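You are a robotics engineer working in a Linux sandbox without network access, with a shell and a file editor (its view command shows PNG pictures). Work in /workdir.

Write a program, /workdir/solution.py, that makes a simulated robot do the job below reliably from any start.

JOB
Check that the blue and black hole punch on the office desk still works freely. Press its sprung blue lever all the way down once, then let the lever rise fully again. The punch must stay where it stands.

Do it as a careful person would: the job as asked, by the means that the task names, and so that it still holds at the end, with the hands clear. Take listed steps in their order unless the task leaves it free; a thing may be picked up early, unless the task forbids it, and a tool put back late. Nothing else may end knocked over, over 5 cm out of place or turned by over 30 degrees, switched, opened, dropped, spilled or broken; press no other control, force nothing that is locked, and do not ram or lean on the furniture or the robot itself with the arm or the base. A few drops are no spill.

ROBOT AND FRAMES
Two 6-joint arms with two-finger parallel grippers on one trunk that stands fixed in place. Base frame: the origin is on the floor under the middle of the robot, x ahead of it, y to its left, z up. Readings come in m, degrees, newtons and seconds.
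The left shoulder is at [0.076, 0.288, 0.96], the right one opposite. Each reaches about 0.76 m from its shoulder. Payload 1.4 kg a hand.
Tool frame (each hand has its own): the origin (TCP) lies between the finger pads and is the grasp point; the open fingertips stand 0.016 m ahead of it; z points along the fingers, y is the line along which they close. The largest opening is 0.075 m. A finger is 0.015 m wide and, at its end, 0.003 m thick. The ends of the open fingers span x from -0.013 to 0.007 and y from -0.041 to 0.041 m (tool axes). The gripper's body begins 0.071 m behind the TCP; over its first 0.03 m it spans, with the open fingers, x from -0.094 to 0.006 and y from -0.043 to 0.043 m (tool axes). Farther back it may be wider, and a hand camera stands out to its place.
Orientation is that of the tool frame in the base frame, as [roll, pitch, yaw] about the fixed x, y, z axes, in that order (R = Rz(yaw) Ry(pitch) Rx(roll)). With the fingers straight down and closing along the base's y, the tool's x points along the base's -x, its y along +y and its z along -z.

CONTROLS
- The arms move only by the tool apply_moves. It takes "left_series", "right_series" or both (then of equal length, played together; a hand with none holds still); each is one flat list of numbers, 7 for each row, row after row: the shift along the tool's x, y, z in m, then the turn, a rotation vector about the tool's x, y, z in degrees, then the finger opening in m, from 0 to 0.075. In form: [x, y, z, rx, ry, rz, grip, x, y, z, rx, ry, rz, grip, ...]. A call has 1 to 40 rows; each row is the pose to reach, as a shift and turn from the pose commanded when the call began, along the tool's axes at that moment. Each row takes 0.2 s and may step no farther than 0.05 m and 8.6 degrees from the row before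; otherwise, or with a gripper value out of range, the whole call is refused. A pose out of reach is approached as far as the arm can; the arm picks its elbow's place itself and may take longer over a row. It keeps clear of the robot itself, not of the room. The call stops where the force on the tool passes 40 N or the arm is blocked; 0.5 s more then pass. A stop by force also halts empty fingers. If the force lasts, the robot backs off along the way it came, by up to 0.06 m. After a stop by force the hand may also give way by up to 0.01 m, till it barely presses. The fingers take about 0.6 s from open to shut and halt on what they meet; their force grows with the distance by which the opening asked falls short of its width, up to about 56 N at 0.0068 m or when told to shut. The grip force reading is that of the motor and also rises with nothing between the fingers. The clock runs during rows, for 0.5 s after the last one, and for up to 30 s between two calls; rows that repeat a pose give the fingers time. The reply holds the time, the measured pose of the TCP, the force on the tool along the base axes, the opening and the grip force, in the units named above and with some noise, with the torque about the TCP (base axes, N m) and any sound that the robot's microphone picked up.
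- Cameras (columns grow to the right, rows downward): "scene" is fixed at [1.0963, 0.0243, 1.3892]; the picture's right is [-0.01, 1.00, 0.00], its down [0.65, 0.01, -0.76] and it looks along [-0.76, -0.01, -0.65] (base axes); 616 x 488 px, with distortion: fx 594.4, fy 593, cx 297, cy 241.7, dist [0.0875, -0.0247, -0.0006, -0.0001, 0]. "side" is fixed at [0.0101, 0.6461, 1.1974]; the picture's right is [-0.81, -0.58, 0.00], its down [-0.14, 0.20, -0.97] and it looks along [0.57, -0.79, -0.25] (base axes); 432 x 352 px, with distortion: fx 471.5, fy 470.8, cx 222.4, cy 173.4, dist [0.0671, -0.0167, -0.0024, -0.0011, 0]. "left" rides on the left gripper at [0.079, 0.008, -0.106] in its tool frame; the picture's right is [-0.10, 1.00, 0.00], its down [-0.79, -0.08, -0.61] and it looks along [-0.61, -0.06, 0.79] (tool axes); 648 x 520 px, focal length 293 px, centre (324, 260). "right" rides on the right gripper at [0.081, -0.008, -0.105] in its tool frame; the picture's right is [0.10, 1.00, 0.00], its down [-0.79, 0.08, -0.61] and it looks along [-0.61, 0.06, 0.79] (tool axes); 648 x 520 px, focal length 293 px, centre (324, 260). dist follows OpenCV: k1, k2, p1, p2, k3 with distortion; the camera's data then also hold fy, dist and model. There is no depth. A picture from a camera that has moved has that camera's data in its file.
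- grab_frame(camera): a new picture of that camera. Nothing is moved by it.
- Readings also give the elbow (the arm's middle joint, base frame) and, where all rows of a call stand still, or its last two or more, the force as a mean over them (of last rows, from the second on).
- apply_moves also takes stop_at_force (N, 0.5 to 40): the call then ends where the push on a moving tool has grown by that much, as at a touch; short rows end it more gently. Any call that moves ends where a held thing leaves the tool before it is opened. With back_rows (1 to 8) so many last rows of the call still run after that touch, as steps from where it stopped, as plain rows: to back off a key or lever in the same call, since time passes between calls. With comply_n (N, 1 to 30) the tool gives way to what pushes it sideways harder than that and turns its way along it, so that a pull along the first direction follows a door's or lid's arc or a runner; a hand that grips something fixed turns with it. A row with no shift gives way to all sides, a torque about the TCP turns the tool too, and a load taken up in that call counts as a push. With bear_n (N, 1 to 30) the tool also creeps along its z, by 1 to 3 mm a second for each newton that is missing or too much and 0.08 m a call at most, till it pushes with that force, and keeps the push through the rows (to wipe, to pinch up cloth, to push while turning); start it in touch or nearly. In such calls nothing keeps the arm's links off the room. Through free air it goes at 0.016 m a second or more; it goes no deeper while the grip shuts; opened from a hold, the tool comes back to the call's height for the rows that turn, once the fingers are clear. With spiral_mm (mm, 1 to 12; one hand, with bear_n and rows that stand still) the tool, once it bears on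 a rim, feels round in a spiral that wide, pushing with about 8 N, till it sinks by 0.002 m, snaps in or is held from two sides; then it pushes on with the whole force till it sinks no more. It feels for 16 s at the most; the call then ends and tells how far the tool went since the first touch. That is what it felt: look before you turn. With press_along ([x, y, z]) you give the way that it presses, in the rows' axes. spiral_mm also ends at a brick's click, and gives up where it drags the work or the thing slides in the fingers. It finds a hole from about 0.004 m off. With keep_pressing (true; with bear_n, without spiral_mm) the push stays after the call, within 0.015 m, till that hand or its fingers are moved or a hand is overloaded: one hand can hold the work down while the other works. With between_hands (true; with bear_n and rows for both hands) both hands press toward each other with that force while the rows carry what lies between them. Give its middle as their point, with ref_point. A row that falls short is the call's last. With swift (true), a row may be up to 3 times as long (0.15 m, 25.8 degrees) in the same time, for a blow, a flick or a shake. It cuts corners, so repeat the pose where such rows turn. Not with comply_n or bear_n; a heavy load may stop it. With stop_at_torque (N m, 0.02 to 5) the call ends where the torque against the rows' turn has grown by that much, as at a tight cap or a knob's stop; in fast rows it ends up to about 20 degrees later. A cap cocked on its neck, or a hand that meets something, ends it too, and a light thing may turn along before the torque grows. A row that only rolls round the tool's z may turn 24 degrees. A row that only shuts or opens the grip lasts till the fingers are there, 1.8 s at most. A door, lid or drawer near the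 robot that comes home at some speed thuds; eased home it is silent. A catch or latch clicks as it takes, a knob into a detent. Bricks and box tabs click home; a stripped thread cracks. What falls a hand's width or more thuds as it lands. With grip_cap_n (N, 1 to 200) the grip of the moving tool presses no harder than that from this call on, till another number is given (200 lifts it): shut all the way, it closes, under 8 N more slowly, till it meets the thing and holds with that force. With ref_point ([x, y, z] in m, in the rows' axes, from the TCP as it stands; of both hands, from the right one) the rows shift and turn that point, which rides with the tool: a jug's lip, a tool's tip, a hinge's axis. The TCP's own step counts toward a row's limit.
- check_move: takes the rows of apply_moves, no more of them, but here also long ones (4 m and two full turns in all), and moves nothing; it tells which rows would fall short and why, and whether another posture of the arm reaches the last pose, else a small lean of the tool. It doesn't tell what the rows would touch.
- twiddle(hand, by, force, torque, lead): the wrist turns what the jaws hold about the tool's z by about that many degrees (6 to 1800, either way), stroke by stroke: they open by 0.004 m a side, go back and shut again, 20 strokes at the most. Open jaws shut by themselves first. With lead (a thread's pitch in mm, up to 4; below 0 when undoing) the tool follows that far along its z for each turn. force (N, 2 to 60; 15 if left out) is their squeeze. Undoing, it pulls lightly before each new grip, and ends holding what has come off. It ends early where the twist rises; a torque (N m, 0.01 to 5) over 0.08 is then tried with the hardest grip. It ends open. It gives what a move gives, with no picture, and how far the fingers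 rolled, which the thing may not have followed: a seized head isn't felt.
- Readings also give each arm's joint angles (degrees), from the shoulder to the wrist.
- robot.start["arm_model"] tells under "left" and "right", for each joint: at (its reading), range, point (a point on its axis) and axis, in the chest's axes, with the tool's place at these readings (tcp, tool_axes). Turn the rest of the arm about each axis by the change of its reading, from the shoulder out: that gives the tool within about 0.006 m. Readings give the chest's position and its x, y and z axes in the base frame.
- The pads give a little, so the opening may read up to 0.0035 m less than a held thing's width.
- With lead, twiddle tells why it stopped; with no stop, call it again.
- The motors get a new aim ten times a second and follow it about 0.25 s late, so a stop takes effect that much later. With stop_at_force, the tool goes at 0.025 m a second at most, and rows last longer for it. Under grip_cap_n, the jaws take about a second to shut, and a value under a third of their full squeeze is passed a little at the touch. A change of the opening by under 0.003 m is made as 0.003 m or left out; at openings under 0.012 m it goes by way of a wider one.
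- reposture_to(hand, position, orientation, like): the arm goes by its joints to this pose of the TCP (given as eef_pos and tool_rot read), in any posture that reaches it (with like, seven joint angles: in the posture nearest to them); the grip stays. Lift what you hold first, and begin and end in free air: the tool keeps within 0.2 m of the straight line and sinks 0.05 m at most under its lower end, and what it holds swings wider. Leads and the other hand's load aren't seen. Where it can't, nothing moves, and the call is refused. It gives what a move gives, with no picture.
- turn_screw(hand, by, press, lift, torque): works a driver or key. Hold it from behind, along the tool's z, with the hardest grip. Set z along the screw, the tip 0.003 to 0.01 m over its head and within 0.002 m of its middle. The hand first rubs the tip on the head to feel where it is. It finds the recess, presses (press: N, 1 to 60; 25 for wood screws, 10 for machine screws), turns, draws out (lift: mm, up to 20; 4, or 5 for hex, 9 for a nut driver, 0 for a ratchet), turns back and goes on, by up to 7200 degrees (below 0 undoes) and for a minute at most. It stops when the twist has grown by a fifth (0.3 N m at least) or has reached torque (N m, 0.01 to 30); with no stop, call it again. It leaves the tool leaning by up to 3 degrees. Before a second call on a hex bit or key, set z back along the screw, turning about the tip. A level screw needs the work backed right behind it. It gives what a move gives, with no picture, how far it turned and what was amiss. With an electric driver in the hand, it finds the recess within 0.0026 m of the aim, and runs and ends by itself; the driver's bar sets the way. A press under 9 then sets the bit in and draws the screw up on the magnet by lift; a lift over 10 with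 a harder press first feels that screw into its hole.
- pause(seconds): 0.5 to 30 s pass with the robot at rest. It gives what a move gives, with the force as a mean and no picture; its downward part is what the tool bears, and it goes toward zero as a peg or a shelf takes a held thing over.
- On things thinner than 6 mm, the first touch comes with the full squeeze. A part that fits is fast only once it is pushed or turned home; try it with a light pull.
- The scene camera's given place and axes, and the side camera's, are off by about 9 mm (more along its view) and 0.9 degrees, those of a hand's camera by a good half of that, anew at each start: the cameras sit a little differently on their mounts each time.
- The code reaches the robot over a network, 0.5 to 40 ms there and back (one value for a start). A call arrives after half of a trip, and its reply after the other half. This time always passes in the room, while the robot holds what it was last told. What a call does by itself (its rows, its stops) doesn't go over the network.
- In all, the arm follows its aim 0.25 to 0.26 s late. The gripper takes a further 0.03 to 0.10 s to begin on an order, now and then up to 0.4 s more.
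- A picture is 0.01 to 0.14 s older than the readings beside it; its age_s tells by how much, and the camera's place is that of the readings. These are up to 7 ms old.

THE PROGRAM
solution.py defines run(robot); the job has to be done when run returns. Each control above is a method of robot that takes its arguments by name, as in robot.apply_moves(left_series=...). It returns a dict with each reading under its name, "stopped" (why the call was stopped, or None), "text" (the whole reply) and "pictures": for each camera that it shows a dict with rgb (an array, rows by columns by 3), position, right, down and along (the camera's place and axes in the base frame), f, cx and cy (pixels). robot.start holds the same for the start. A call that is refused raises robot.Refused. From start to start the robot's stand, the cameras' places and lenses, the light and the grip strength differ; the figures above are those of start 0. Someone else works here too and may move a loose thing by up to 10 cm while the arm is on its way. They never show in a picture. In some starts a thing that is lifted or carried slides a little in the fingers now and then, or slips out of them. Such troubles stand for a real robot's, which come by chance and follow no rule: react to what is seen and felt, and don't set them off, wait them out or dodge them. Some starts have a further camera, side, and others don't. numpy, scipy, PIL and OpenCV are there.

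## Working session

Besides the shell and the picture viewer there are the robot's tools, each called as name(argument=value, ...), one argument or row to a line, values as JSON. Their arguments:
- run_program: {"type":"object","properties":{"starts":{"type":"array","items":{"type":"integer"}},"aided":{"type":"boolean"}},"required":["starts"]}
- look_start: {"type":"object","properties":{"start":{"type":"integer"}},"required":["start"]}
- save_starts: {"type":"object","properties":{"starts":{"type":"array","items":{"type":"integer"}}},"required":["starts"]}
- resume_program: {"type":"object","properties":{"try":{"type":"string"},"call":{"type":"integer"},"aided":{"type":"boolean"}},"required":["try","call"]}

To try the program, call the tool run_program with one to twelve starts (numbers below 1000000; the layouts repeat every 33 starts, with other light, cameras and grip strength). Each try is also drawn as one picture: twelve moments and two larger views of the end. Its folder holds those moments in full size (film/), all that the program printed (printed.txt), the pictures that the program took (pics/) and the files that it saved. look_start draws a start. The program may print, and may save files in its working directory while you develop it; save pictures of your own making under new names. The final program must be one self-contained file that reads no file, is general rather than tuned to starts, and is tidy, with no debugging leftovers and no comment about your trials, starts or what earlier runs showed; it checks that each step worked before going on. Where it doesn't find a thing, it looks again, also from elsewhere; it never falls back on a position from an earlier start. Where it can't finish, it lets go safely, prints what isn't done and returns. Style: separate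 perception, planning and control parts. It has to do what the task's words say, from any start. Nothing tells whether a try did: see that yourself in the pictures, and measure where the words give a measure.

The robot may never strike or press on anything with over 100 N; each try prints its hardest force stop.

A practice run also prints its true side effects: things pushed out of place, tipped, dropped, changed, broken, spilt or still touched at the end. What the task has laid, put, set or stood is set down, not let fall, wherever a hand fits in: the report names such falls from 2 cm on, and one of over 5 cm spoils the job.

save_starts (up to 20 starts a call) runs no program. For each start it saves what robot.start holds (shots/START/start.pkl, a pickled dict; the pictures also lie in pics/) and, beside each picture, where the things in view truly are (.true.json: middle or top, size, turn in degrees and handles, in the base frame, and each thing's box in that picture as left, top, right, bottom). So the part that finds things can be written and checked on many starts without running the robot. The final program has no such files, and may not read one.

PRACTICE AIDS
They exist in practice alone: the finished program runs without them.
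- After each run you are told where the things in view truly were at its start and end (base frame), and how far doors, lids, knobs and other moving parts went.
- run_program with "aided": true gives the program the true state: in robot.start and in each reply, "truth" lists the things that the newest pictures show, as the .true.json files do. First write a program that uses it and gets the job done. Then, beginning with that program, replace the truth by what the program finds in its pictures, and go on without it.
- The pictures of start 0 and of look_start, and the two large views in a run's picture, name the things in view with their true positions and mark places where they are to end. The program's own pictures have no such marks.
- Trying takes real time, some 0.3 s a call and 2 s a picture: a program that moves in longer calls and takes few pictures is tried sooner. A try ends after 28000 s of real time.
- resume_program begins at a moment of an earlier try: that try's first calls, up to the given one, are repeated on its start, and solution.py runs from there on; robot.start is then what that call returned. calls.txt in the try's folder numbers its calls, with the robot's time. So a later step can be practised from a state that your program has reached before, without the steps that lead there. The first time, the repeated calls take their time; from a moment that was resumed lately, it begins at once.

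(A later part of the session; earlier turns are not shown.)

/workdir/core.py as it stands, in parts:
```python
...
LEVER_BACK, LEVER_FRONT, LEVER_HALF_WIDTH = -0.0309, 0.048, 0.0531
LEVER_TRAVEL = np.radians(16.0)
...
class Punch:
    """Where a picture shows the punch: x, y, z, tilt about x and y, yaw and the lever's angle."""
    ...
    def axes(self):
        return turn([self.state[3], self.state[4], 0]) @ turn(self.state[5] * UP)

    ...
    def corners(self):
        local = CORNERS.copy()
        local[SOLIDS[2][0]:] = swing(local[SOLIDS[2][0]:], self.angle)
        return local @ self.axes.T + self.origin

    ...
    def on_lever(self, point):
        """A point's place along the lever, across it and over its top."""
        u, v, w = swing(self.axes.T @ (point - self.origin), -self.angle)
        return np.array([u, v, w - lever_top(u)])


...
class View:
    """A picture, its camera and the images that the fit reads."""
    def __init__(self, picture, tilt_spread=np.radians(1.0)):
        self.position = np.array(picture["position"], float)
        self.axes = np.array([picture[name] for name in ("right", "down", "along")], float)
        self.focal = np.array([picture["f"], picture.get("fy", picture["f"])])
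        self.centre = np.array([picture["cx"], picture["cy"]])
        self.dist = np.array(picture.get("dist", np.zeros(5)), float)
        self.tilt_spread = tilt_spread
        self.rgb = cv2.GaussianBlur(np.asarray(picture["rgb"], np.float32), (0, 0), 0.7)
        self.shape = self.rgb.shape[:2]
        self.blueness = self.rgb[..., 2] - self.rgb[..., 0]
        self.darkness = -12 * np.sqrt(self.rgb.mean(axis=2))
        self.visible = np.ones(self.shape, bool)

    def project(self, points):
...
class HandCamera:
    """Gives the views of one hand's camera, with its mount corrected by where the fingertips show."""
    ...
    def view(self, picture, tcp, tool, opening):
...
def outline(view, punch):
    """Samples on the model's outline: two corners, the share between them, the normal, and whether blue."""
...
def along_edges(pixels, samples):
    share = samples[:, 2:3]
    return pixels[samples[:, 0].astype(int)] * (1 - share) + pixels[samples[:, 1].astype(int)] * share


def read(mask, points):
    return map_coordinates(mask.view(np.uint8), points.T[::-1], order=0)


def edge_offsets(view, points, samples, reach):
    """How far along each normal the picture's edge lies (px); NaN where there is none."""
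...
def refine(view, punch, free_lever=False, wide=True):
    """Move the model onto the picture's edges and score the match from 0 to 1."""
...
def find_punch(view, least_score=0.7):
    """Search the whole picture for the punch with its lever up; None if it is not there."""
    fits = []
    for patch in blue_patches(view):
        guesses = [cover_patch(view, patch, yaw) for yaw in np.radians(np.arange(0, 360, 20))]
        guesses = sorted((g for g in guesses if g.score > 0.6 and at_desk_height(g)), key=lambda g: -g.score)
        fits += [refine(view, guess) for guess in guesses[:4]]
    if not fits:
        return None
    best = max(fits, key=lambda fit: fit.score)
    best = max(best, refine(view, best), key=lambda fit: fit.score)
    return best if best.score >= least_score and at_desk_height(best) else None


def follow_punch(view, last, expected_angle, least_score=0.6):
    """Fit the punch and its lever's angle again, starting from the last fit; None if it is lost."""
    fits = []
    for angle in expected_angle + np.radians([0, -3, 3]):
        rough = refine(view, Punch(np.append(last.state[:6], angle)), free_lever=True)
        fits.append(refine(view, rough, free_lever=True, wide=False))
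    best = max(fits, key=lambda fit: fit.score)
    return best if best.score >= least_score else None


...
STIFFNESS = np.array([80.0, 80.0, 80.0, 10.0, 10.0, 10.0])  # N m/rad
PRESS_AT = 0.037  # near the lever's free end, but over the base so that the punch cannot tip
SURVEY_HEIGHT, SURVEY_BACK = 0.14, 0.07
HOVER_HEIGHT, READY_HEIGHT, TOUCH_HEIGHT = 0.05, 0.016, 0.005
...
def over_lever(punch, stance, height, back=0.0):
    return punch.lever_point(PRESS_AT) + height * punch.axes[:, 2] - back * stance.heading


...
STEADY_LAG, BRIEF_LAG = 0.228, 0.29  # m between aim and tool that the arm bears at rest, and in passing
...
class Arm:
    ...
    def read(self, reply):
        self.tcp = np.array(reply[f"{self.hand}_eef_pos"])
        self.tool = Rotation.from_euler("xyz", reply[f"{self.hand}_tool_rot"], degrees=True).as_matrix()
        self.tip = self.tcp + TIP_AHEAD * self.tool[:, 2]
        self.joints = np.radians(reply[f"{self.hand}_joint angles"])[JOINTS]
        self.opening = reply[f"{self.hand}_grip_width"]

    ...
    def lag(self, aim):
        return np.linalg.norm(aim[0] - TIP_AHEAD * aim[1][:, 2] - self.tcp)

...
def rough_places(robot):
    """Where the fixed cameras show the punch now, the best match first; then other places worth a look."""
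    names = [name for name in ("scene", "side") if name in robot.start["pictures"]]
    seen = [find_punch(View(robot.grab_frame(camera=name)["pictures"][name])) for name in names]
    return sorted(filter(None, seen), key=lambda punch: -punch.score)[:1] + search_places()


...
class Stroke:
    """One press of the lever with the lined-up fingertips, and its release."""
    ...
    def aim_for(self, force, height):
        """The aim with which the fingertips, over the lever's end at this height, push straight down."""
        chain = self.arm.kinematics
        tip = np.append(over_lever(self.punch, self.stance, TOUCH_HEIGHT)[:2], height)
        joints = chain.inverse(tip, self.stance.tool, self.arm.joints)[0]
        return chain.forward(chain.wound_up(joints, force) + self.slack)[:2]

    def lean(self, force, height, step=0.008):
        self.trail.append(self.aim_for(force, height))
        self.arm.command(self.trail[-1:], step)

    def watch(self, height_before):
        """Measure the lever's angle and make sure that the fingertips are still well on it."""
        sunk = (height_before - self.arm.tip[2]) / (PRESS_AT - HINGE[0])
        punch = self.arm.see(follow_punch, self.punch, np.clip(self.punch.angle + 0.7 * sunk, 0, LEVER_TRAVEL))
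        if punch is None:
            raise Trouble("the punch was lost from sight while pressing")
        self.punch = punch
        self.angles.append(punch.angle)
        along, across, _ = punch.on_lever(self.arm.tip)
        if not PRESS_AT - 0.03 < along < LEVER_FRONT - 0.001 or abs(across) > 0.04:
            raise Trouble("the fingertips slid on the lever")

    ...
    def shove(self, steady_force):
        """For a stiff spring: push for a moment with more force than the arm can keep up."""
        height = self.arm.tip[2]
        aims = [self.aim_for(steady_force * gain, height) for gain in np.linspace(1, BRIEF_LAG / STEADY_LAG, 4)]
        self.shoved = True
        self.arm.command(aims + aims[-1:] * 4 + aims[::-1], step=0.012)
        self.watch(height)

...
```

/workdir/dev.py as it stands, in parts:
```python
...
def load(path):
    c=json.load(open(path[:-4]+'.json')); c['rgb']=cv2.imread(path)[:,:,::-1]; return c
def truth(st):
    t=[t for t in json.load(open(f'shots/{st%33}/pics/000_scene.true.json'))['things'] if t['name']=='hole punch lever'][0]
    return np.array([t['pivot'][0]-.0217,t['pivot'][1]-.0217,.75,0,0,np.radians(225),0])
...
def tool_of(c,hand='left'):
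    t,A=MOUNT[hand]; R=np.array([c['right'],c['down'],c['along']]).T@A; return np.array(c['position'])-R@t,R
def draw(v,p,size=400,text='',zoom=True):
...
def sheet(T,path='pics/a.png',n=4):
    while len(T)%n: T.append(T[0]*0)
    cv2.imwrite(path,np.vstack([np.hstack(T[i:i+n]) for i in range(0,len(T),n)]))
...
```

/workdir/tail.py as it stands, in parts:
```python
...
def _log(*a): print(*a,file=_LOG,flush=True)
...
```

View /workdir/runs/009_start20/film.png

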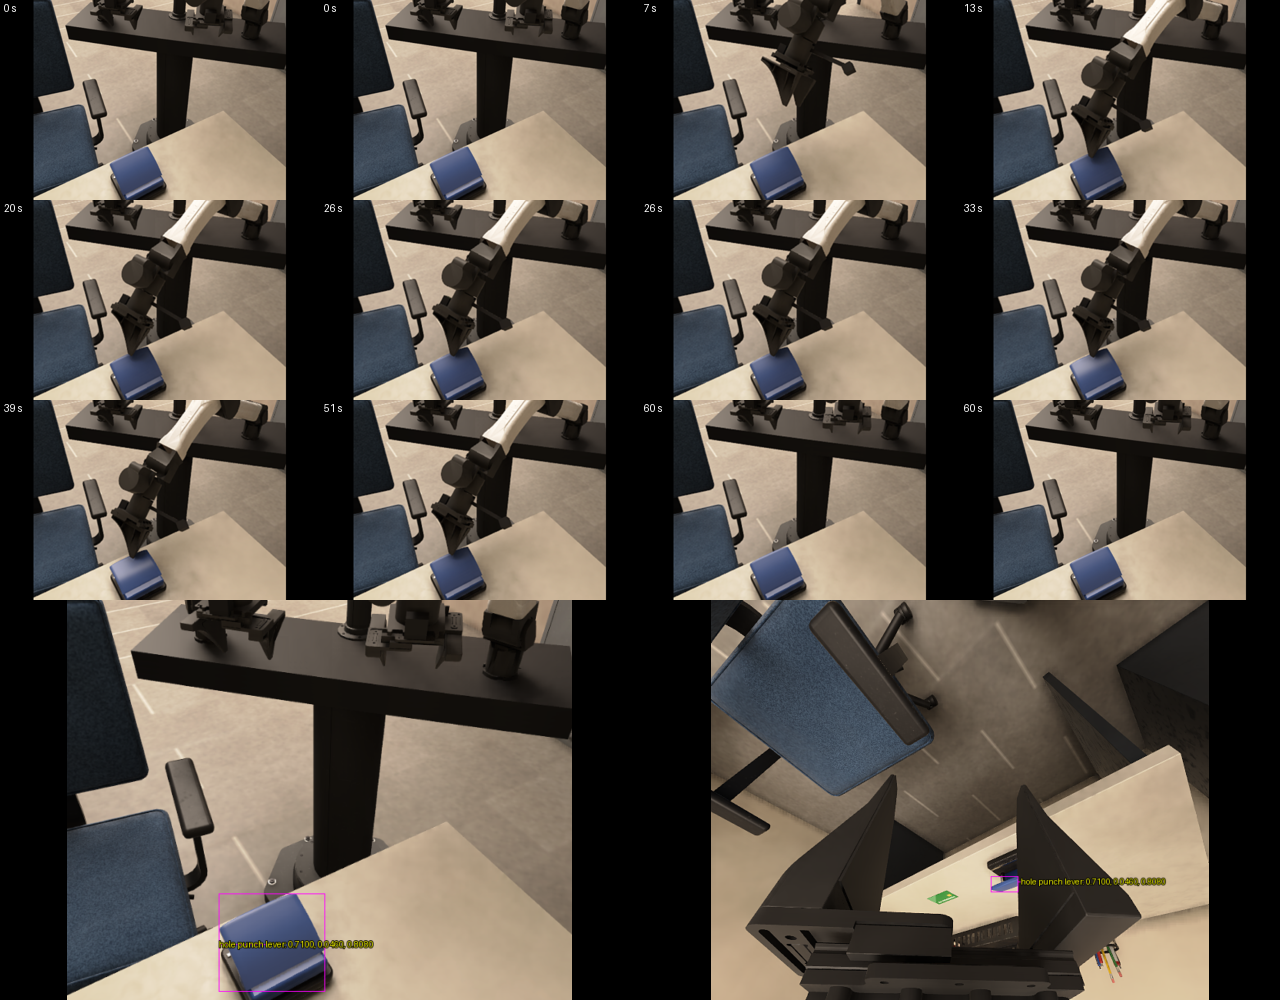

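```bash
cd /workdir && for s in 5 8 18 19; do echo $s; cat $(find runs/009_start$s -name dev.txt) | sed -E 's/\[0\.[0-9]+, 0\.[0-9]+, 0\.769\]//' | cut -c1-170; done
```

```text
5
fixed 0.92 [706.9, 46.5, 748.6] 225.6
fixed 0.84 [713.5, 60.5, 755.0] 224.9
fin l 0.94 ang 0.0 true -0.0  tip [77.2, -80.9, 126.0] F [-5.7, 2.4, -1.1] lag 0.005 dip 46 o [724.5, 54.8, 754.6]
fin l 0.85 ang 0.0 true -0.0  tip [35.9, 7.9, 56.4] F [-11.3, 5.4, -0.2] lag 0.008 dip 41 o [723.1, 52.2, 753.4]
fin l 0.81 ang 0.0 true -0.0  tip [35.6, 0.6, 20.3] F [-2.7, 0.9, 1.9] lag 0.011 dip 42 o [723.1, 51.7, 753.3]
fol l 0.76 ang 2.0 true -0.0  tip [32.3, 0.7, 7.5] F [1.3, -1.0, 2.9] lag 0.033 dip 41 o [722.0, 50.0, 753.6]
fol l 0.74 ang 3.3 true 1.1  tip [30.8, -0.3, 7.6] F [1.1, -0.2, 4.7] lag 0.056 dip 42 o [720.9, 47.9, 752.3]
fol l 0.89 ang 2.4 true 3.3  tip [32.6, 0.0, 4.2] F [0.7, 0.0, 6.5] lag 0.079 dip 42 o [717.9, 48.3, 750.4]
fol l 0.87 ang 4.5 true 5.8  tip [31.6, -0.3, 3.6] F [-0.4, 0.2, 9.2] lag 0.103 dip 42 o [717.1, 48.1, 748.8]
fol l 0.89 ang 9.2 true 8.8  tip [30.3, 1.6, 4.2] F [-4.7, 2.7, 10.8] lag 0.124 dip 42 o [715.1, 48.2, 747.6]
fol l 0.87 ang 12.9 true 12.6  tip [30.0, 1.6, 3.5] F [3.0, -1.4, 11.9] lag 0.149 dip 42 o [714.4, 47.9, 747.3]
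fol l 0.87 ang 14.2 true 14.0  tip [29.8, 2.0, 3.3] F [0.8, 0.1, 14.0] lag 0.174 dip 41 o [713.1, 47.7, 745.9]
fol l 0.82 ang 15.3 true 15.2  tip [30.1, 2.2, 2.3] F [0.0, 0.7, 16.0] lag 0.196 dip 41 o [711.6, 48.2, 744.3]
fol l 0.87 ang 16.2 true 16.0  tip [32.1, 5.2, -1.3] F [-0.2, 0.6, 18.2] lag 0.218 dip 41 o [708.7, 51.4, 745.6]
fol l 0.88 ang 16.2 true 16.0  tip [27.2, -3.4, 5.5] F [5.8, -2.9, 18.3] lag 0.229 dip 40 o [712.1, 43.1, 738.5]
fol l 0.94 ang -0.0 true -0.0  tip [30.4, -8.1, 40.7] F [3.5, -2.0, -2.7] lag 0.014 dip 43 o [723.6, 47.3, 753.6]
8
fixed 0.93 [714.0, 44.4, 754.2] 224.0
fixed 0.81 [706.7, 60.1, 742.0] 225.1
fin l 0.98 ang 0.0 true -0.0  tip [69.6, -74.6, 140.0] F [-7.4, 3.6, -1.6] lag 0.004 dip 44 o [726.7, 43.4, 751.2]
fin l 0.96 ang 0.0 true -0.0  tip [36.3, 5.0, 51.7] F [-10.9, 5.6, -0.6] lag 0.007 dip 41 o [725.3, 43.3, 754.1]
fin l 0.95 ang 0.0 true -0.0  tip [35.3, 6.8, 22.7] F [-1.2, 0.3, 2.3] lag 0.014 dip 42 o [723.8, 43.8, 754.2]
fol l 0.95 ang 1.5 true 0.2  tip [32.2, 7.0, 10.2] F [3.3, -1.6, 2.3] lag 0.039 dip 40 o [721.7, 43.1, 754.3]
fol l 0.95 ang 3.5 true 2.4  tip [29.9, 3.2, 10.1] F [0.2, -0.1, 4.1] lag 0.06 dip 41 o [720.5, 41.1, 752.7]
fol l 0.96 ang 4.8 true 3.6  tip [29.9, 2.6, 10.0] F [5.2, -2.3, 6.0] lag 0.085 dip 41 o [719.2, 39.3, 751.6]
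fol l 0.95 ang 6.0 true 5.0  tip [29.7, 1.6, 9.0] F [2.3, -0.0, 7.6] lag 0.108 dip 41 o [717.6, 38.9, 749.8]
fol l 0.97 ang 9.8 true 9.0  tip [29.0, 1.0, 8.7] F [5.0, -2.7, 9.6] lag 0.129 dip 41 o [716.6, 38.8, 748.2]
fol l 0.95 ang 10.5 true 9.7  tip [29.3, 1.0, 7.9] F [-1.8, 2.2, 12.1] lag 0.156 dip 41 o [715.7, 38.4, 747.1]
fol l 0.95 ang 13.2 true 12.5  tip [28.9, 0.6, 7.5] F [2.0, -0.3, 13.8] lag 0.177 dip 41 o [715.2, 38.1, 746.0]
fol l 0.97 ang 14.9 true 14.3  tip [28.5, 0.9, 6.8] F [0.1, 0.6, 16.0] lag 0.199 dip 41 o [713.7, 38.3, 743.9]
fol l 0.94 ang 16.6 true 16.0  tip [26.6, 1.3, 6.1] F [1.6, 0.4, 17.8] lag 0.221 dip 41 o [710.3, 37.0, 741.8]
fol l 0.96 ang 16.5 true 16.0  tip [26.9, 1.2, 5.8] F [4.9, -1.4, 18.5] lag 0.23 dip 41 o [710.2, 36.8, 741.5]
fol l 0.95 ang 1.5 true -0.0  tip [31.3, -0.8, 25.5] F [0.1, 0.2, -2.9] lag 0.017 dip 44 o [722.3, 40.1, 758.6]
18
fixed 0.85 [696.3, 17.8, 759.9] 225.2
fixed 0.91 [681.4, 20.4, 745.3] 225.0
fin l 0.98 ang 0.0 true -0.0  tip [61.3, -79.4, 132.9] F [-3.2, 2.0, -0.3] lag 0.005 dip 50 o [689.2, 14.0, 750.7]
fin l 0.99 ang 0.0 true -0.0  tip [41.0, 5.1, 50.9] F [-9.8, 5.7, -0.8] lag 0.008 dip 48 o [690.1, 15.2, 752.2]
fin l 0.96 ang 0.0 true -0.0  tip [34.0, 1.5, 18.0] F [-1.8, 0.9, 1.0] lag 0.009 dip 48 o [689.4, 14.2, 752.0]
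fol l 0.94 ang 0.7 true -0.0  tip [32.7, -0.7, 6.3] F [-6.1, 3.7, 2.4] lag 0.03 dip 48 o [687.5, 12.8, 751.3]
fol l 0.93 ang 1.2 true 0.6  tip [31.0, -0.5, 5.8] F [-1.4, 1.4, 4.2] lag 0.052 dip 48 o [686.1, 10.5, 750.5]
fol l 0.95 ang 2.6 true 2.2  tip [29.3, -1.7, 5.4] F [0.6, 0.4, 6.7] lag 0.073 dip 48 o [684.8, 8.9, 749.3]
fol l 0.98 ang 5.6 true 5.2  tip [27.6, -2.4, 4.9] F [-1.6, 1.9, 8.5] lag 0.093 dip 48 o [683.5, 8.4, 748.6]
fol l 0.97 ang 8.5 true 8.3  tip [27.8, -2.4, 4.1] F [0.5, 1.0, 10.2] lag 0.114 dip 48 o [682.0, 8.3, 747.1]
fol l 0.97 ang 11.8 true 11.5  tip [27.6, -2.6, 3.5] F [-0.2, 1.3, 12.8] lag 0.136 dip 48 o [680.9, 8.1, 746.2]
fol l 0.97 ang 13.6 true 13.3  tip [27.6, -2.8, 3.5] F [-2.5, 2.4, 14.7] lag 0.159 dip 48 o [680.4, 7.6, 745.0]
fol l 0.97 ang 15.7 true 15.4  tip [27.1, -3.5, 3.2] F [-0.3, 1.8, 16.6] lag 0.18 dip 48 o [679.7, 6.4, 744.2]
fol l 0.97 ang 16.3 true 16.0  tip [26.8, -4.0, 3.7] F [0.4, 0.4, 18.8] lag 0.199 dip 48 o [677.9, 6.7, 740.4]
fol l 0.97 ang 16.4 true 16.0  tip [26.2, -4.4, 4.2] F [0.7, 0.3, 22.1] lag 0.222 dip 48 o [677.1, 5.7, 738.7]
fol l 0.98 ang 16.3 true 16.0  tip [26.2, -4.7, 4.0] F [1.3, 0.2, 22.3] lag 0.229 dip 48 o [677.1, 5.2, 738.4]
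fol l 0.95 ang 1.0 true -0.0  tip [30.3, -5.3, 33.2] F [-2.7, 1.2, -2.4] lag 0.014 dip 50 o [689.5, 11.7, 753.1]
19
fixed 0.97 [722.7, 53.9, 758.5] 224.1
fixed 0.76 [708.1, 51.7, 740.8] 225.6
fin l 0.97 ang 0.0 true -0.0  tip [64.9, -71.5, 145.0] F [-8.3, 3.6, -1.6] lag 0.005 dip 44 o [719.1, 49.6, 747.0]
fin l 0.97 ang 0.0 true -0.0  tip [38.6, 9.0, 54.4] F [-13.0, 6.3, -0.5] lag 0.007 dip 43 o [720.6, 51.5, 747.4]
fin l 0.97 ang 0.0 true -0.0  tip [36.8, 1.0, 11.1] F [2.6, -1.8, 1.0] lag 0.003 dip 44 o [720.8, 52.1, 748.2]
fol l 0.77 ang 3.2 true -0.0  tip [34.9, 0.2, 8.3] F [5.1, -2.8, 2.3] lag 0.026 dip 44 o [721.3, 50.6, 748.3]
fol l 0.76 ang 3.1 true 0.2  tip [34.8, -0.7, 8.1] F [-0.9, 0.6, 3.7] lag 0.049 dip 44 o [720.3, 49.8, 746.8]
fol l 0.95 ang 3.8 true 2.7  tip [34.3, -1.7, 5.8] F [-0.4, 0.1, 5.3] lag 0.07 dip 45 o [718.4, 51.2, 745.3]
fol l 0.98 ang 7.3 true 6.5  tip [32.1, -2.7, 5.1] F [3.9, -1.8, 7.2] lag 0.092 dip 45 o [717.3, 50.3, 744.0]
fol l 0.97 ang 9.3 true 8.5  tip [32.0, -2.8, 4.9] F [1.8, -0.2, 9.9] lag 0.116 dip 45 o [715.3, 49.8, 742.0]
fol l 0.97 ang 11.6 true 10.9  tip [31.8, -2.9, 4.6] F [-2.5, 1.8, 11.8] lag 0.14 dip 45 o [714.6, 49.8, 740.8]
fol l 0.96 ang 14.1 true 13.8  tip [31.4, -3.1, 3.8] F [2.0, -0.7, 13.5] lag 0.162 dip 44 o [714.0, 49.8, 739.9]
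fol l 0.96 ang 16.0 true 15.8  tip [30.4, -2.6, 3.0] F [1.4, 0.2, 15.4] lag 0.185 dip 44 o [712.1, 49.3, 739.3]
fol l 0.97 ang 16.3 true 16.0  tip [30.6, -2.8, 2.9] F [-2.0, 1.9, 17.9] lag 0.206 dip 45 o [710.3, 49.7, 735.8]
fol l 0.96 ang 16.2 true 16.0  tip [30.3, -3.2, 2.8] F [0.1, 0.8, 20.0] lag 0.227 dip 44 o [709.7, 49.6, 734.8]
fol l 0.96 ang 1.1 true -0.0  tip [32.5, -3.5, 41.7] F [-3.4, 1.9, -2.7] lag 0.012 dip 45 o [718.9, 48.5, 749.8]
```

```bash
cd /workdir && ls runs/009_start19/pics | head -40 | tr '\n' ' '; cat t2.py
```

```text
000_left.json 000_left.png 000_right.json 000_right.png 000_scene.json 000_scene.png 000_side.json 000_side.png 001_scene.json 001_scene.png 002_side.json 002_side.png 005_left.json 005_left.png 007_left.json 007_left.png 010_left.json 010_left.png 013_left.json 013_left.png 016_left.json 016_left.png 018_left.json 018_left.png 020_left.json 020_left.png 023_left.json 023_left.png 025_left.json 025_left.png 027_left.json 027_left.png 030_left.json 030_left.png 032_left.json 032_left.png 034_left.json 034_left.png 038_left.json 038_left.png from dev import *
import glob
T=[]
for d in sorted(glob.glob('runs/005_*')):
    st=int(d.split('start')[1]); hc=HandCamera(); last=None; c=load(d+"/pics/000_left.png"); hc.view(c,*tool_of(c),.075); print(d)
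    m,rec=pickle.load(open(glob.glob(d+'/**/log.pkl',recursive=True)[0],'rb')); tr=[None,None]+[r[2][0] for r in rec if r[2][0] is not None]
    for k,f in enumerate(sorted(glob.glob(d+'/pics/*_left.png'))[1:-1]):
        c=load(f); tcp,R=tool_of(c); v=hc.view(c,tcp,R,0); t=time.time()
        p=find_punch(v,0) if k<2 else follow_punch(v,last,last.angle+np.radians(3),0)
        if p is None: print('none'); continue
        last=p
        print('  ',err(p,st),'ang %.1f'%np.degrees(p.angle),tr[k] if k<len(tr) else '','tip',(p.on_lever(tcp+.016*R[:,2])*1000).round(1),None if hc.shift is None else (hc.shift*1000).round(1),'%.1fs'%(time.time()-t))
        if k in(1,6): T.append(draw(v,p,text=f[5:]))
sheet(T)
```

```bash
cd /workdir && cat > t6.py <<'E'
from dev import *
import glob,sys
T=[]
for d,ks in (('runs/009_start19',(2,3,5)),('runs/009_start5',(2,4,11)),('runs/009_start13',(3,4)),('runs/009_start16',(3,4,5)),('runs/009_start14',(3,))):
    st=int(d.split('start')[1]); hc=HandCamera(); last=None; c=load(d+"/pics/000_left.png"); hc.view(c,*tool_of(c),.075)
    for k,f in enumerate(sorted(glob.glob(d+'/pics/*_left.png'))[1:]):
        if k>max(ks): break
        c=load(f); tcp,R=tool_of(c); v=hc.view(c,tcp,R,0.075 if k==0 else 0)
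        p=find_punch(v,0) if k<3 else follow_punch(v,last,min(last.angle+np.radians(2),LEVER_TRAVEL),0)
        last=p
        if k in ks: T.append(draw(v,p,text=f'{st} {k} {p.score:.2f} {np.degrees(p.angle):.1f}'))
sheet(T)
E
python t6.py
```

```text
(no output)
```

View /workdir/pics/a.png

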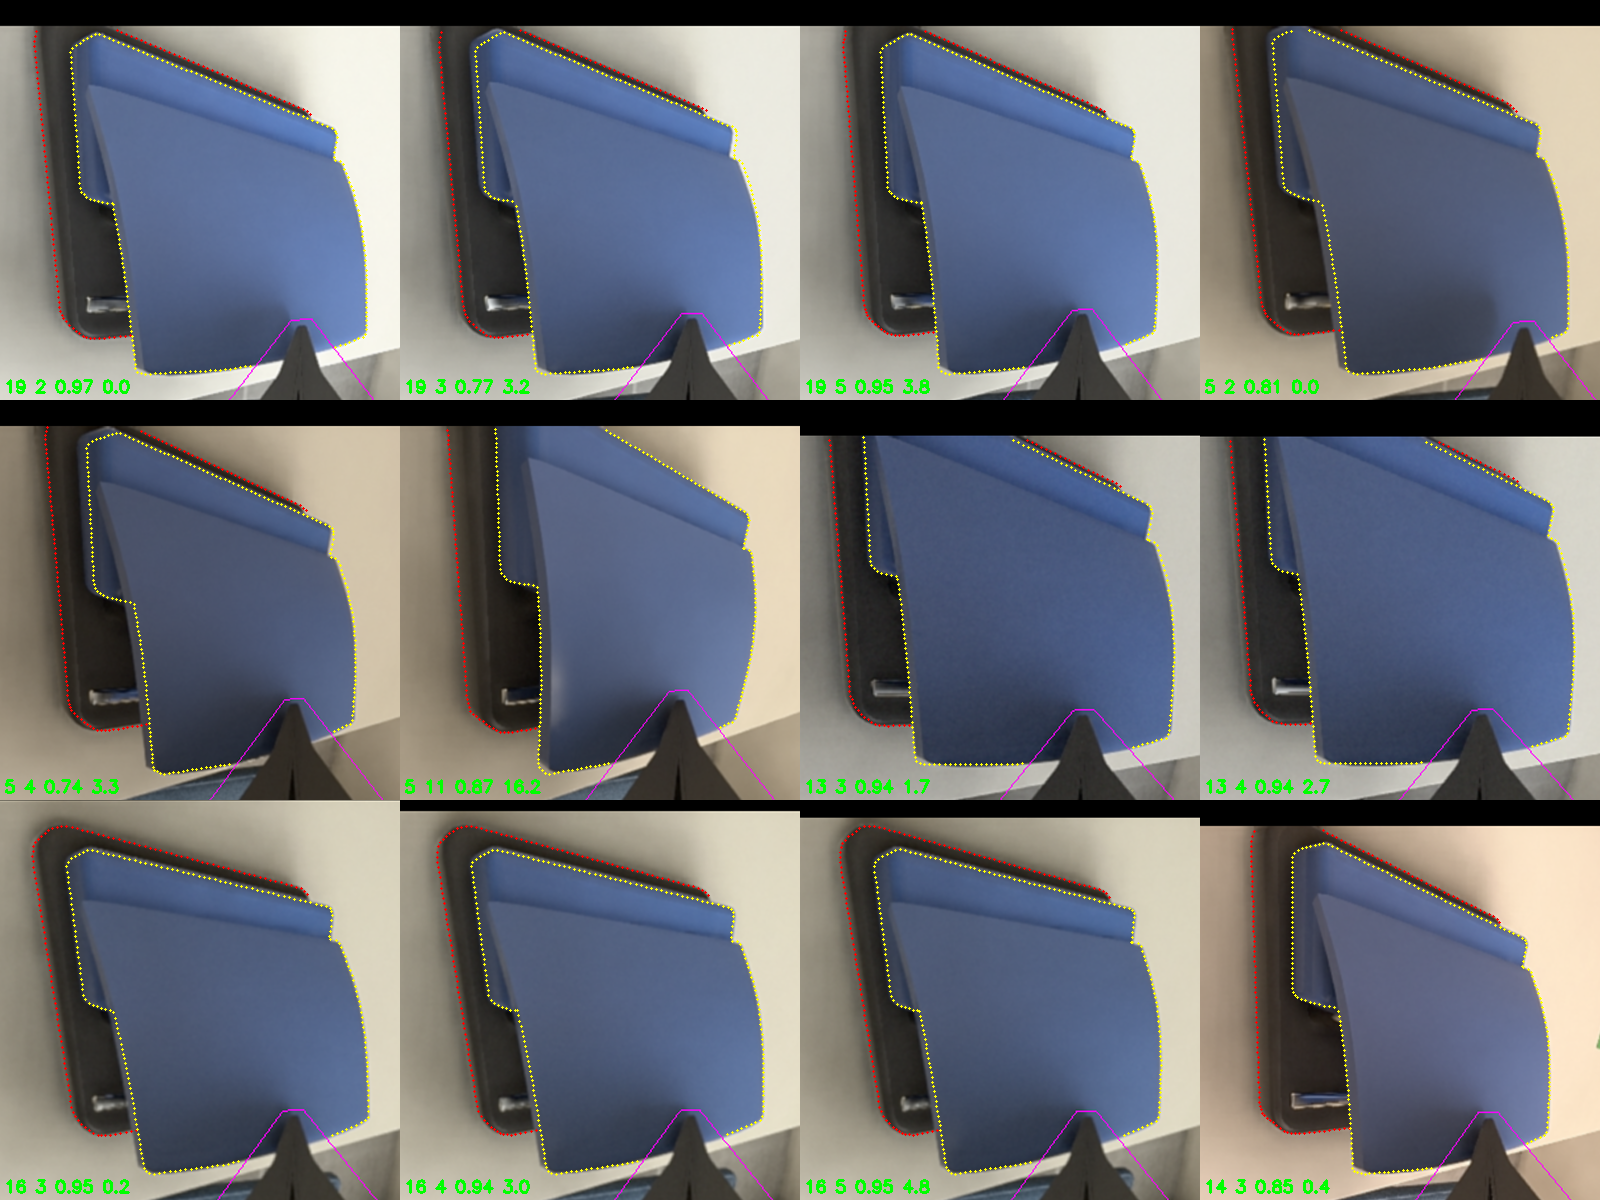

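```bash
cd /workdir && nproc && cat > t7.py <<'E'
import sys,glob,re,core
from dev import *
from multiprocessing import Pool
_init=View.__init__
def variant(name):
    def init(self,*a,**k):
        _init(self,*a,**k); r,g,b=cv2.split(self.rgb)
        if name=='sqrt': self.blueness=(b-r)*np.sqrt(200/(b+r+20))
        if name=='p75': self.blueness=(b-r)*(200/(b+r+30))**.75
        if name=='ratio': self.blueness=(b-r)*200/(b+r+40)
    View.__init__=init
def one(a):
    name,d=a; variant(name); cv2.setNumThreads(1)
    tr=[float(m.group(1)) for l in open(glob.glob(d+'/**/dev.txt',recursive=True)[0]) if (m:=re.match(r'f.. \w \S+ ang \S+ true (\S+)',l))]
    kinds=[l[:3] for l in open(glob.glob(d+'/**/dev.txt',recursive=True)[0]) if re.match(r'f.. \w \S+ ang',l)]
    hc=HandCamera(); c=load(d+"/pics/000_left.png"); hc.view(c,*tool_of(c),.075); out=[]; last=None
    fs=sorted(glob.glob(d+'/pics/*_left.png'))[1:]
    for k,(f,t,kind) in enumerate(zip(fs,tr,kinds)):
        c=load(f); tcp,R=tool_of(c); v=hc.view(c,tcp,R,0.075 if k==0 else 0)
        if kind=='fin': p=first=find_punch(v,0)
        elif k==len(tr)-1: p=follow_punch(v,first,0,0)
        else: p=follow_punch(v,last,min(last.angle+np.radians(2),LEVER_TRAVEL),0)
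        last=p; out.append((kind=='fol',p.score,np.degrees(p.angle)-t,t))
    return out
def fixed(a):
    name,st=a; variant(name); cv2.setNumThreads(1); out=[]
    for cam in ('scene','side'):
        f=f'shots/{st}/pics/000_{cam}.png'
        if glob.glob(f):
            p=find_punch(View(load(f)),0)
            out.append((cam=='side',0,1,180) if p is None else (cam=='side',p.score,np.linalg.norm((p.state-truth(st))[:3]),abs(np.degrees((p.state[5]-truth(st)[5]+np.pi)%(2*np.pi)-np.pi))))
    return out
if __name__=='__main__':
  np.set_printoptions(precision=2,suppress=True)
  for name in sys.argv[2:]:
    with Pool(4) as P:
        r=np.array(sum(P.map(one,[(name,d) for d in sorted(glob.glob('runs/%s_*'%sys.argv[1]))]),[]))
        x=np.array(sum(P.map(fixed,[(name,s) for s in range(33)]),[]))
    fol=r[r[:,0]==1]; b=fol[fol[:,3]>15.9]
    print(name,'score pct',np.percentile(r[:,1],[0,5,25,50]),'angerr',np.percentile(fol[:,2],[0,5,50,95,100]),'bottom',np.percentile(b[:,2],[0,50,100]))
    for k in (0,1):
        y=x[x[:,0]==k]; good=(y[:,2]<.06)&(y[:,3]<10); print('   fixed',k,len(y),'good',good.sum(),'score',np.percentile(y[good,1],[0,10,50]),'maxerr',y[good,2].max().round(3),'bad',y[~good,1])
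E
OMP_NUM_THREADS=1 timeout 570 python t7.py 009 base sqrt ratio
```

```text
2
base score pct [0.74 0.79 0.89 0.94] angerr [-1.33 -0.13  0.37  1.5   3.24] bottom [-0.43  0.3   1.5 ]
   fixed 0 33 good 33 score [0.73 0.81 0.88] maxerr 0.034 bad []
   fixed 1 33 good 30 score [0.61 0.71 0.84] maxerr 0.037 bad [0.32 0.   0.42]
sqrt score pct [0.74 0.81 0.89 0.93] angerr [-0.4   0.07  0.49  1.23  3.3 ] bottom [0.07 0.37 0.92]
   fixed 0 33 good 33 score [0.71 0.75 0.85] maxerr 0.036 bad []
   fixed 1 33 good 30 score [0.62 0.69 0.81] maxerr 0.047 bad [0.32 0.   0.5 ]
ratio score pct [0.7  0.8  0.87 0.9 ] angerr [-0.4   0.13  0.62  1.78  3.36] bottom [0.09 0.58 2.01]
   fixed 0 33 good 33 score [0.57 0.72 0.83] maxerr 0.036 bad []
   fixed 1 33 good 30 score [0.62 0.63 0.77] maxerr 0.052 bad [0.32 0.   0.51]
```

```bash
cd /workdir && cat > t8.py <<'E'
from dev import *
import glob,sys,core
d='runs/009_start19'; hc=HandCamera(); c=load(d+"/pics/000_left.png"); hc.view(c,*tool_of(c),.075)
for k,f in enumerate(sorted(glob.glob(d+'/pics/*_left.png'))[1:5]):
    c=load(f); tcp,R=tool_of(c); v=hc.view(c,tcp,R,0.075 if k==0 else 0)
    if k<3: last=find_punch(v,0)
for a in (-3,0,3):
  p0=Punch(np.append(last.state[:6],np.radians(a)))
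  for wide in (True,False):
    p=refine(v,p0,True,wide); q=refine(v,p,True,False); print(a,wide,round(p.score,2),np.degrees(p.angle).round(1),round(q.score,2),np.degrees(q.angle).round(1))
p=refine(v,last,False,True); print(p.score); q=refine(v,p,True,False); print(q.score,np.degrees(q.angle))
s=outline(v,p); pts=along_edges(v.project(p.corners()),s); im=(255*(v.rgb[:,:,::-1]/255.)**.7).astype(np.uint8); im=cv2.resize(im,None,fx=3,fy=3,interpolation=cv2.INTER_CUBIC)
for reach,col in ((18,(0,0,255)),(4,(0,255,0))):
  o=edge_offsets(v,pts,s,reach)
  for q in (pts+o[:,None]*s[:,3:5])[~np.isnan(o)]: cv2.circle(im,tuple(((q+.5)*3).astype(int).tolist()),2 if reach>5 else 1,col,-1)
cv2.imwrite('pics/a.png',im[:900,500:1400])
E
python t8.py
```

```text
-3 True 0.77 3.1 0.77 3.2
-3 False 0.76 3.2 0.77 3.2
0 True 0.78 2.9 0.77 3.2
0 False 0.77 3.1 0.77 3.2
3 True 0.77 3.1 0.77 3.2
3 False 0.77 3.1 0.77 3.2
0.9655403721366667
0.9562119792627264 1.248266461873026
```

View /workdir/pics/a.png

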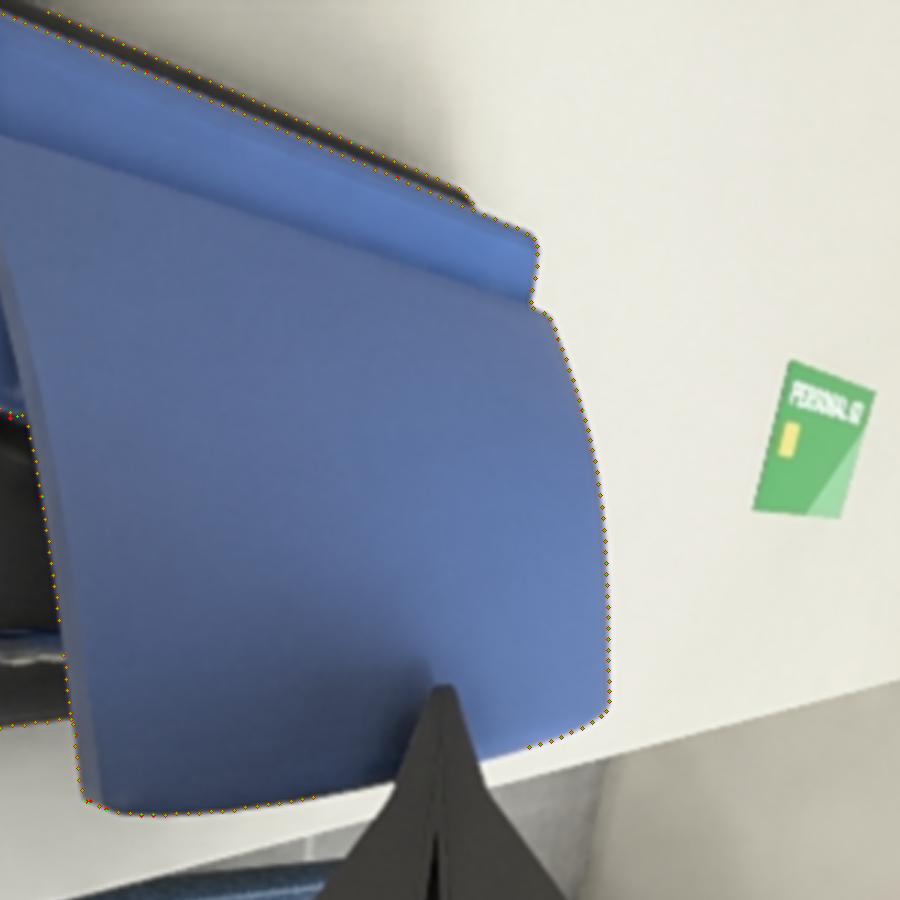

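```bash
cd /workdir && python - <<'E'
s=open('core.py').read()
old=s[s.index("    for angle in expected_angle + np.radians([0, -3, 3]):"):s.index("    best = max(fits, key=lambda fit: fit.score)\n    return best if best.score >= least_score else None")]
new='''    for angle in np.unique(np.clip(expected_angle + np.radians([-4, -2, 0, 2, 4]), 0, LEVER_TRAVEL)):
        rough = refine(view, Punch(np.append(last.state[:6], angle)))
        fits.append(refine(view, rough, free_lever=True, wide=False))
'''
open('core.py','w').write(s.replace(old,new))
E
sed -i 's/Pool(4)/Pool(2)/' t7.py; time OMP_NUM_THREADS=1 timeout 570 python t7.py 009 base sqrt
```

```text
base score pct [0.76 0.82 0.9  0.95] angerr [-0.95 -0.22  0.33  1.31  2.05] bottom [-0.68  0.22  0.81]
   fixed 0 33 good 33 score [0.73 0.81 0.88] maxerr 0.034 bad []
   fixed 1 33 good 30 score [0.61 0.71 0.84] maxerr 0.037 bad [0.32 0.   0.42]
sqrt score pct [0.75 0.83 0.89 0.93] angerr [-0.45 -0.04  0.48  1.19  1.87] bottom [0.07 0.37 0.92]
   fixed 0 33 good 33 score [0.71 0.75 0.85] maxerr 0.036 bad []
   fixed 1 33 good 30 score [0.62 0.69 0.81] maxerr 0.047 bad [0.32 0.   0.5 ]
real	2m20.491s
user	4m25.535s
sys	0m3.916s
```

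```bash
cd /workdir && python - <<'E'
s=open('core.py').read()
s=s.replace("""        self.blueness = self.rgb[..., 2] - self.rgb[..., 0]
""","""        red, _, blue = cv2.split(self.rgb)
        self.blueness = (blue - red) * np.sqrt(200 / (blue + red + 20))  # evened out between light and shade
""")
s=s.replace('''    seen = [find_punch(View(robot.grab_frame(camera=name)["pictures"][name])) for name in names]''','''    seen = [find_punch(View(robot.grab_frame(camera=name)["pictures"][name]), least_score=0.6) for name in names]''')
s=s.replace("PRESS_AT = 0.037 ","PRESS_AT = 0.039 ")
s=s.replace("< along < LEVER_FRONT - 0.001 or","< along < LEVER_FRONT + 0.002 or")
s=s.replace("""        tip = np.append(over_lever(self.punch, self.stance, TOUCH_HEIGHT)[:2], height)
""","""        creep = np.clip(self.punch.on_lever(self.arm.tip)[0] - PRESS_AT, -0.006, 0.006)
        spot = over_lever(self.punch, self.stance, TOUCH_HEIGHT) - creep * self.punch.axes[:, 0]
        tip = np.append(spot[:2], height)
""")
s=s.replace('''"""The aim with which the fingertips, over the lever's end at this height, push straight down."""''','''"""The aim with which the fingertips, at this height, push straight down and keep to the lever's end."""''')
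open('core.py','w').write(s)
import dev
print({st:round(dev.truth(st)[0],3) for st in range(33)})
E
cat > extra3.py <<'E'
_press=Stroke.press
def _press2(self):
    _press(self)
    if not self.shoved:
        h=self.arm.tip[2]; most=18*STEADY_LAG/self.arm.lag(self.aim_for(18,h)); self.lean(most,h); self.watch(h); _log('forced shove',most); self.shove(most)
    else: _log('real shove')
Stroke.press=_press2
E
cat core.py tail.py extra3.py > solution.py
```

```text
{0: np.float64(0.751), 1: np.float64(0.681), 2: np.float64(0.716), 3: np.float64(0.751), 4: np.float64(0.681), 5: np.float64(0.716), 6: np.float64(0.751), 7: np.float64(0.681), 8: np.float64(0.716), 9: np.float64(0.751), 10: np.float64(0.681), 11: np.float64(0.716), 12: np.float64(0.751), 13: np.float64(0.681), 14: np.float64(0.716), 15: np.float64(0.751), 16: np.float64(0.681), 17: np.float64(0.716), 18: np.float64(0.681), 19: np.float64(0.716), 20: np.float64(0.716), 21: np.float64(0.716), 22: np.float64(0.716), 23: np.float64(0.716), 24: np.float64(0.716), 25: np.float64(0.716), 26: np.float64(0.716), 27: np.float64(0.716), 28: np.float64(0.716), 29: np.float64(0.716), 30: np.float64(0.716), 31: np.float64(0.716), 32: np.float64(0.716)}
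```

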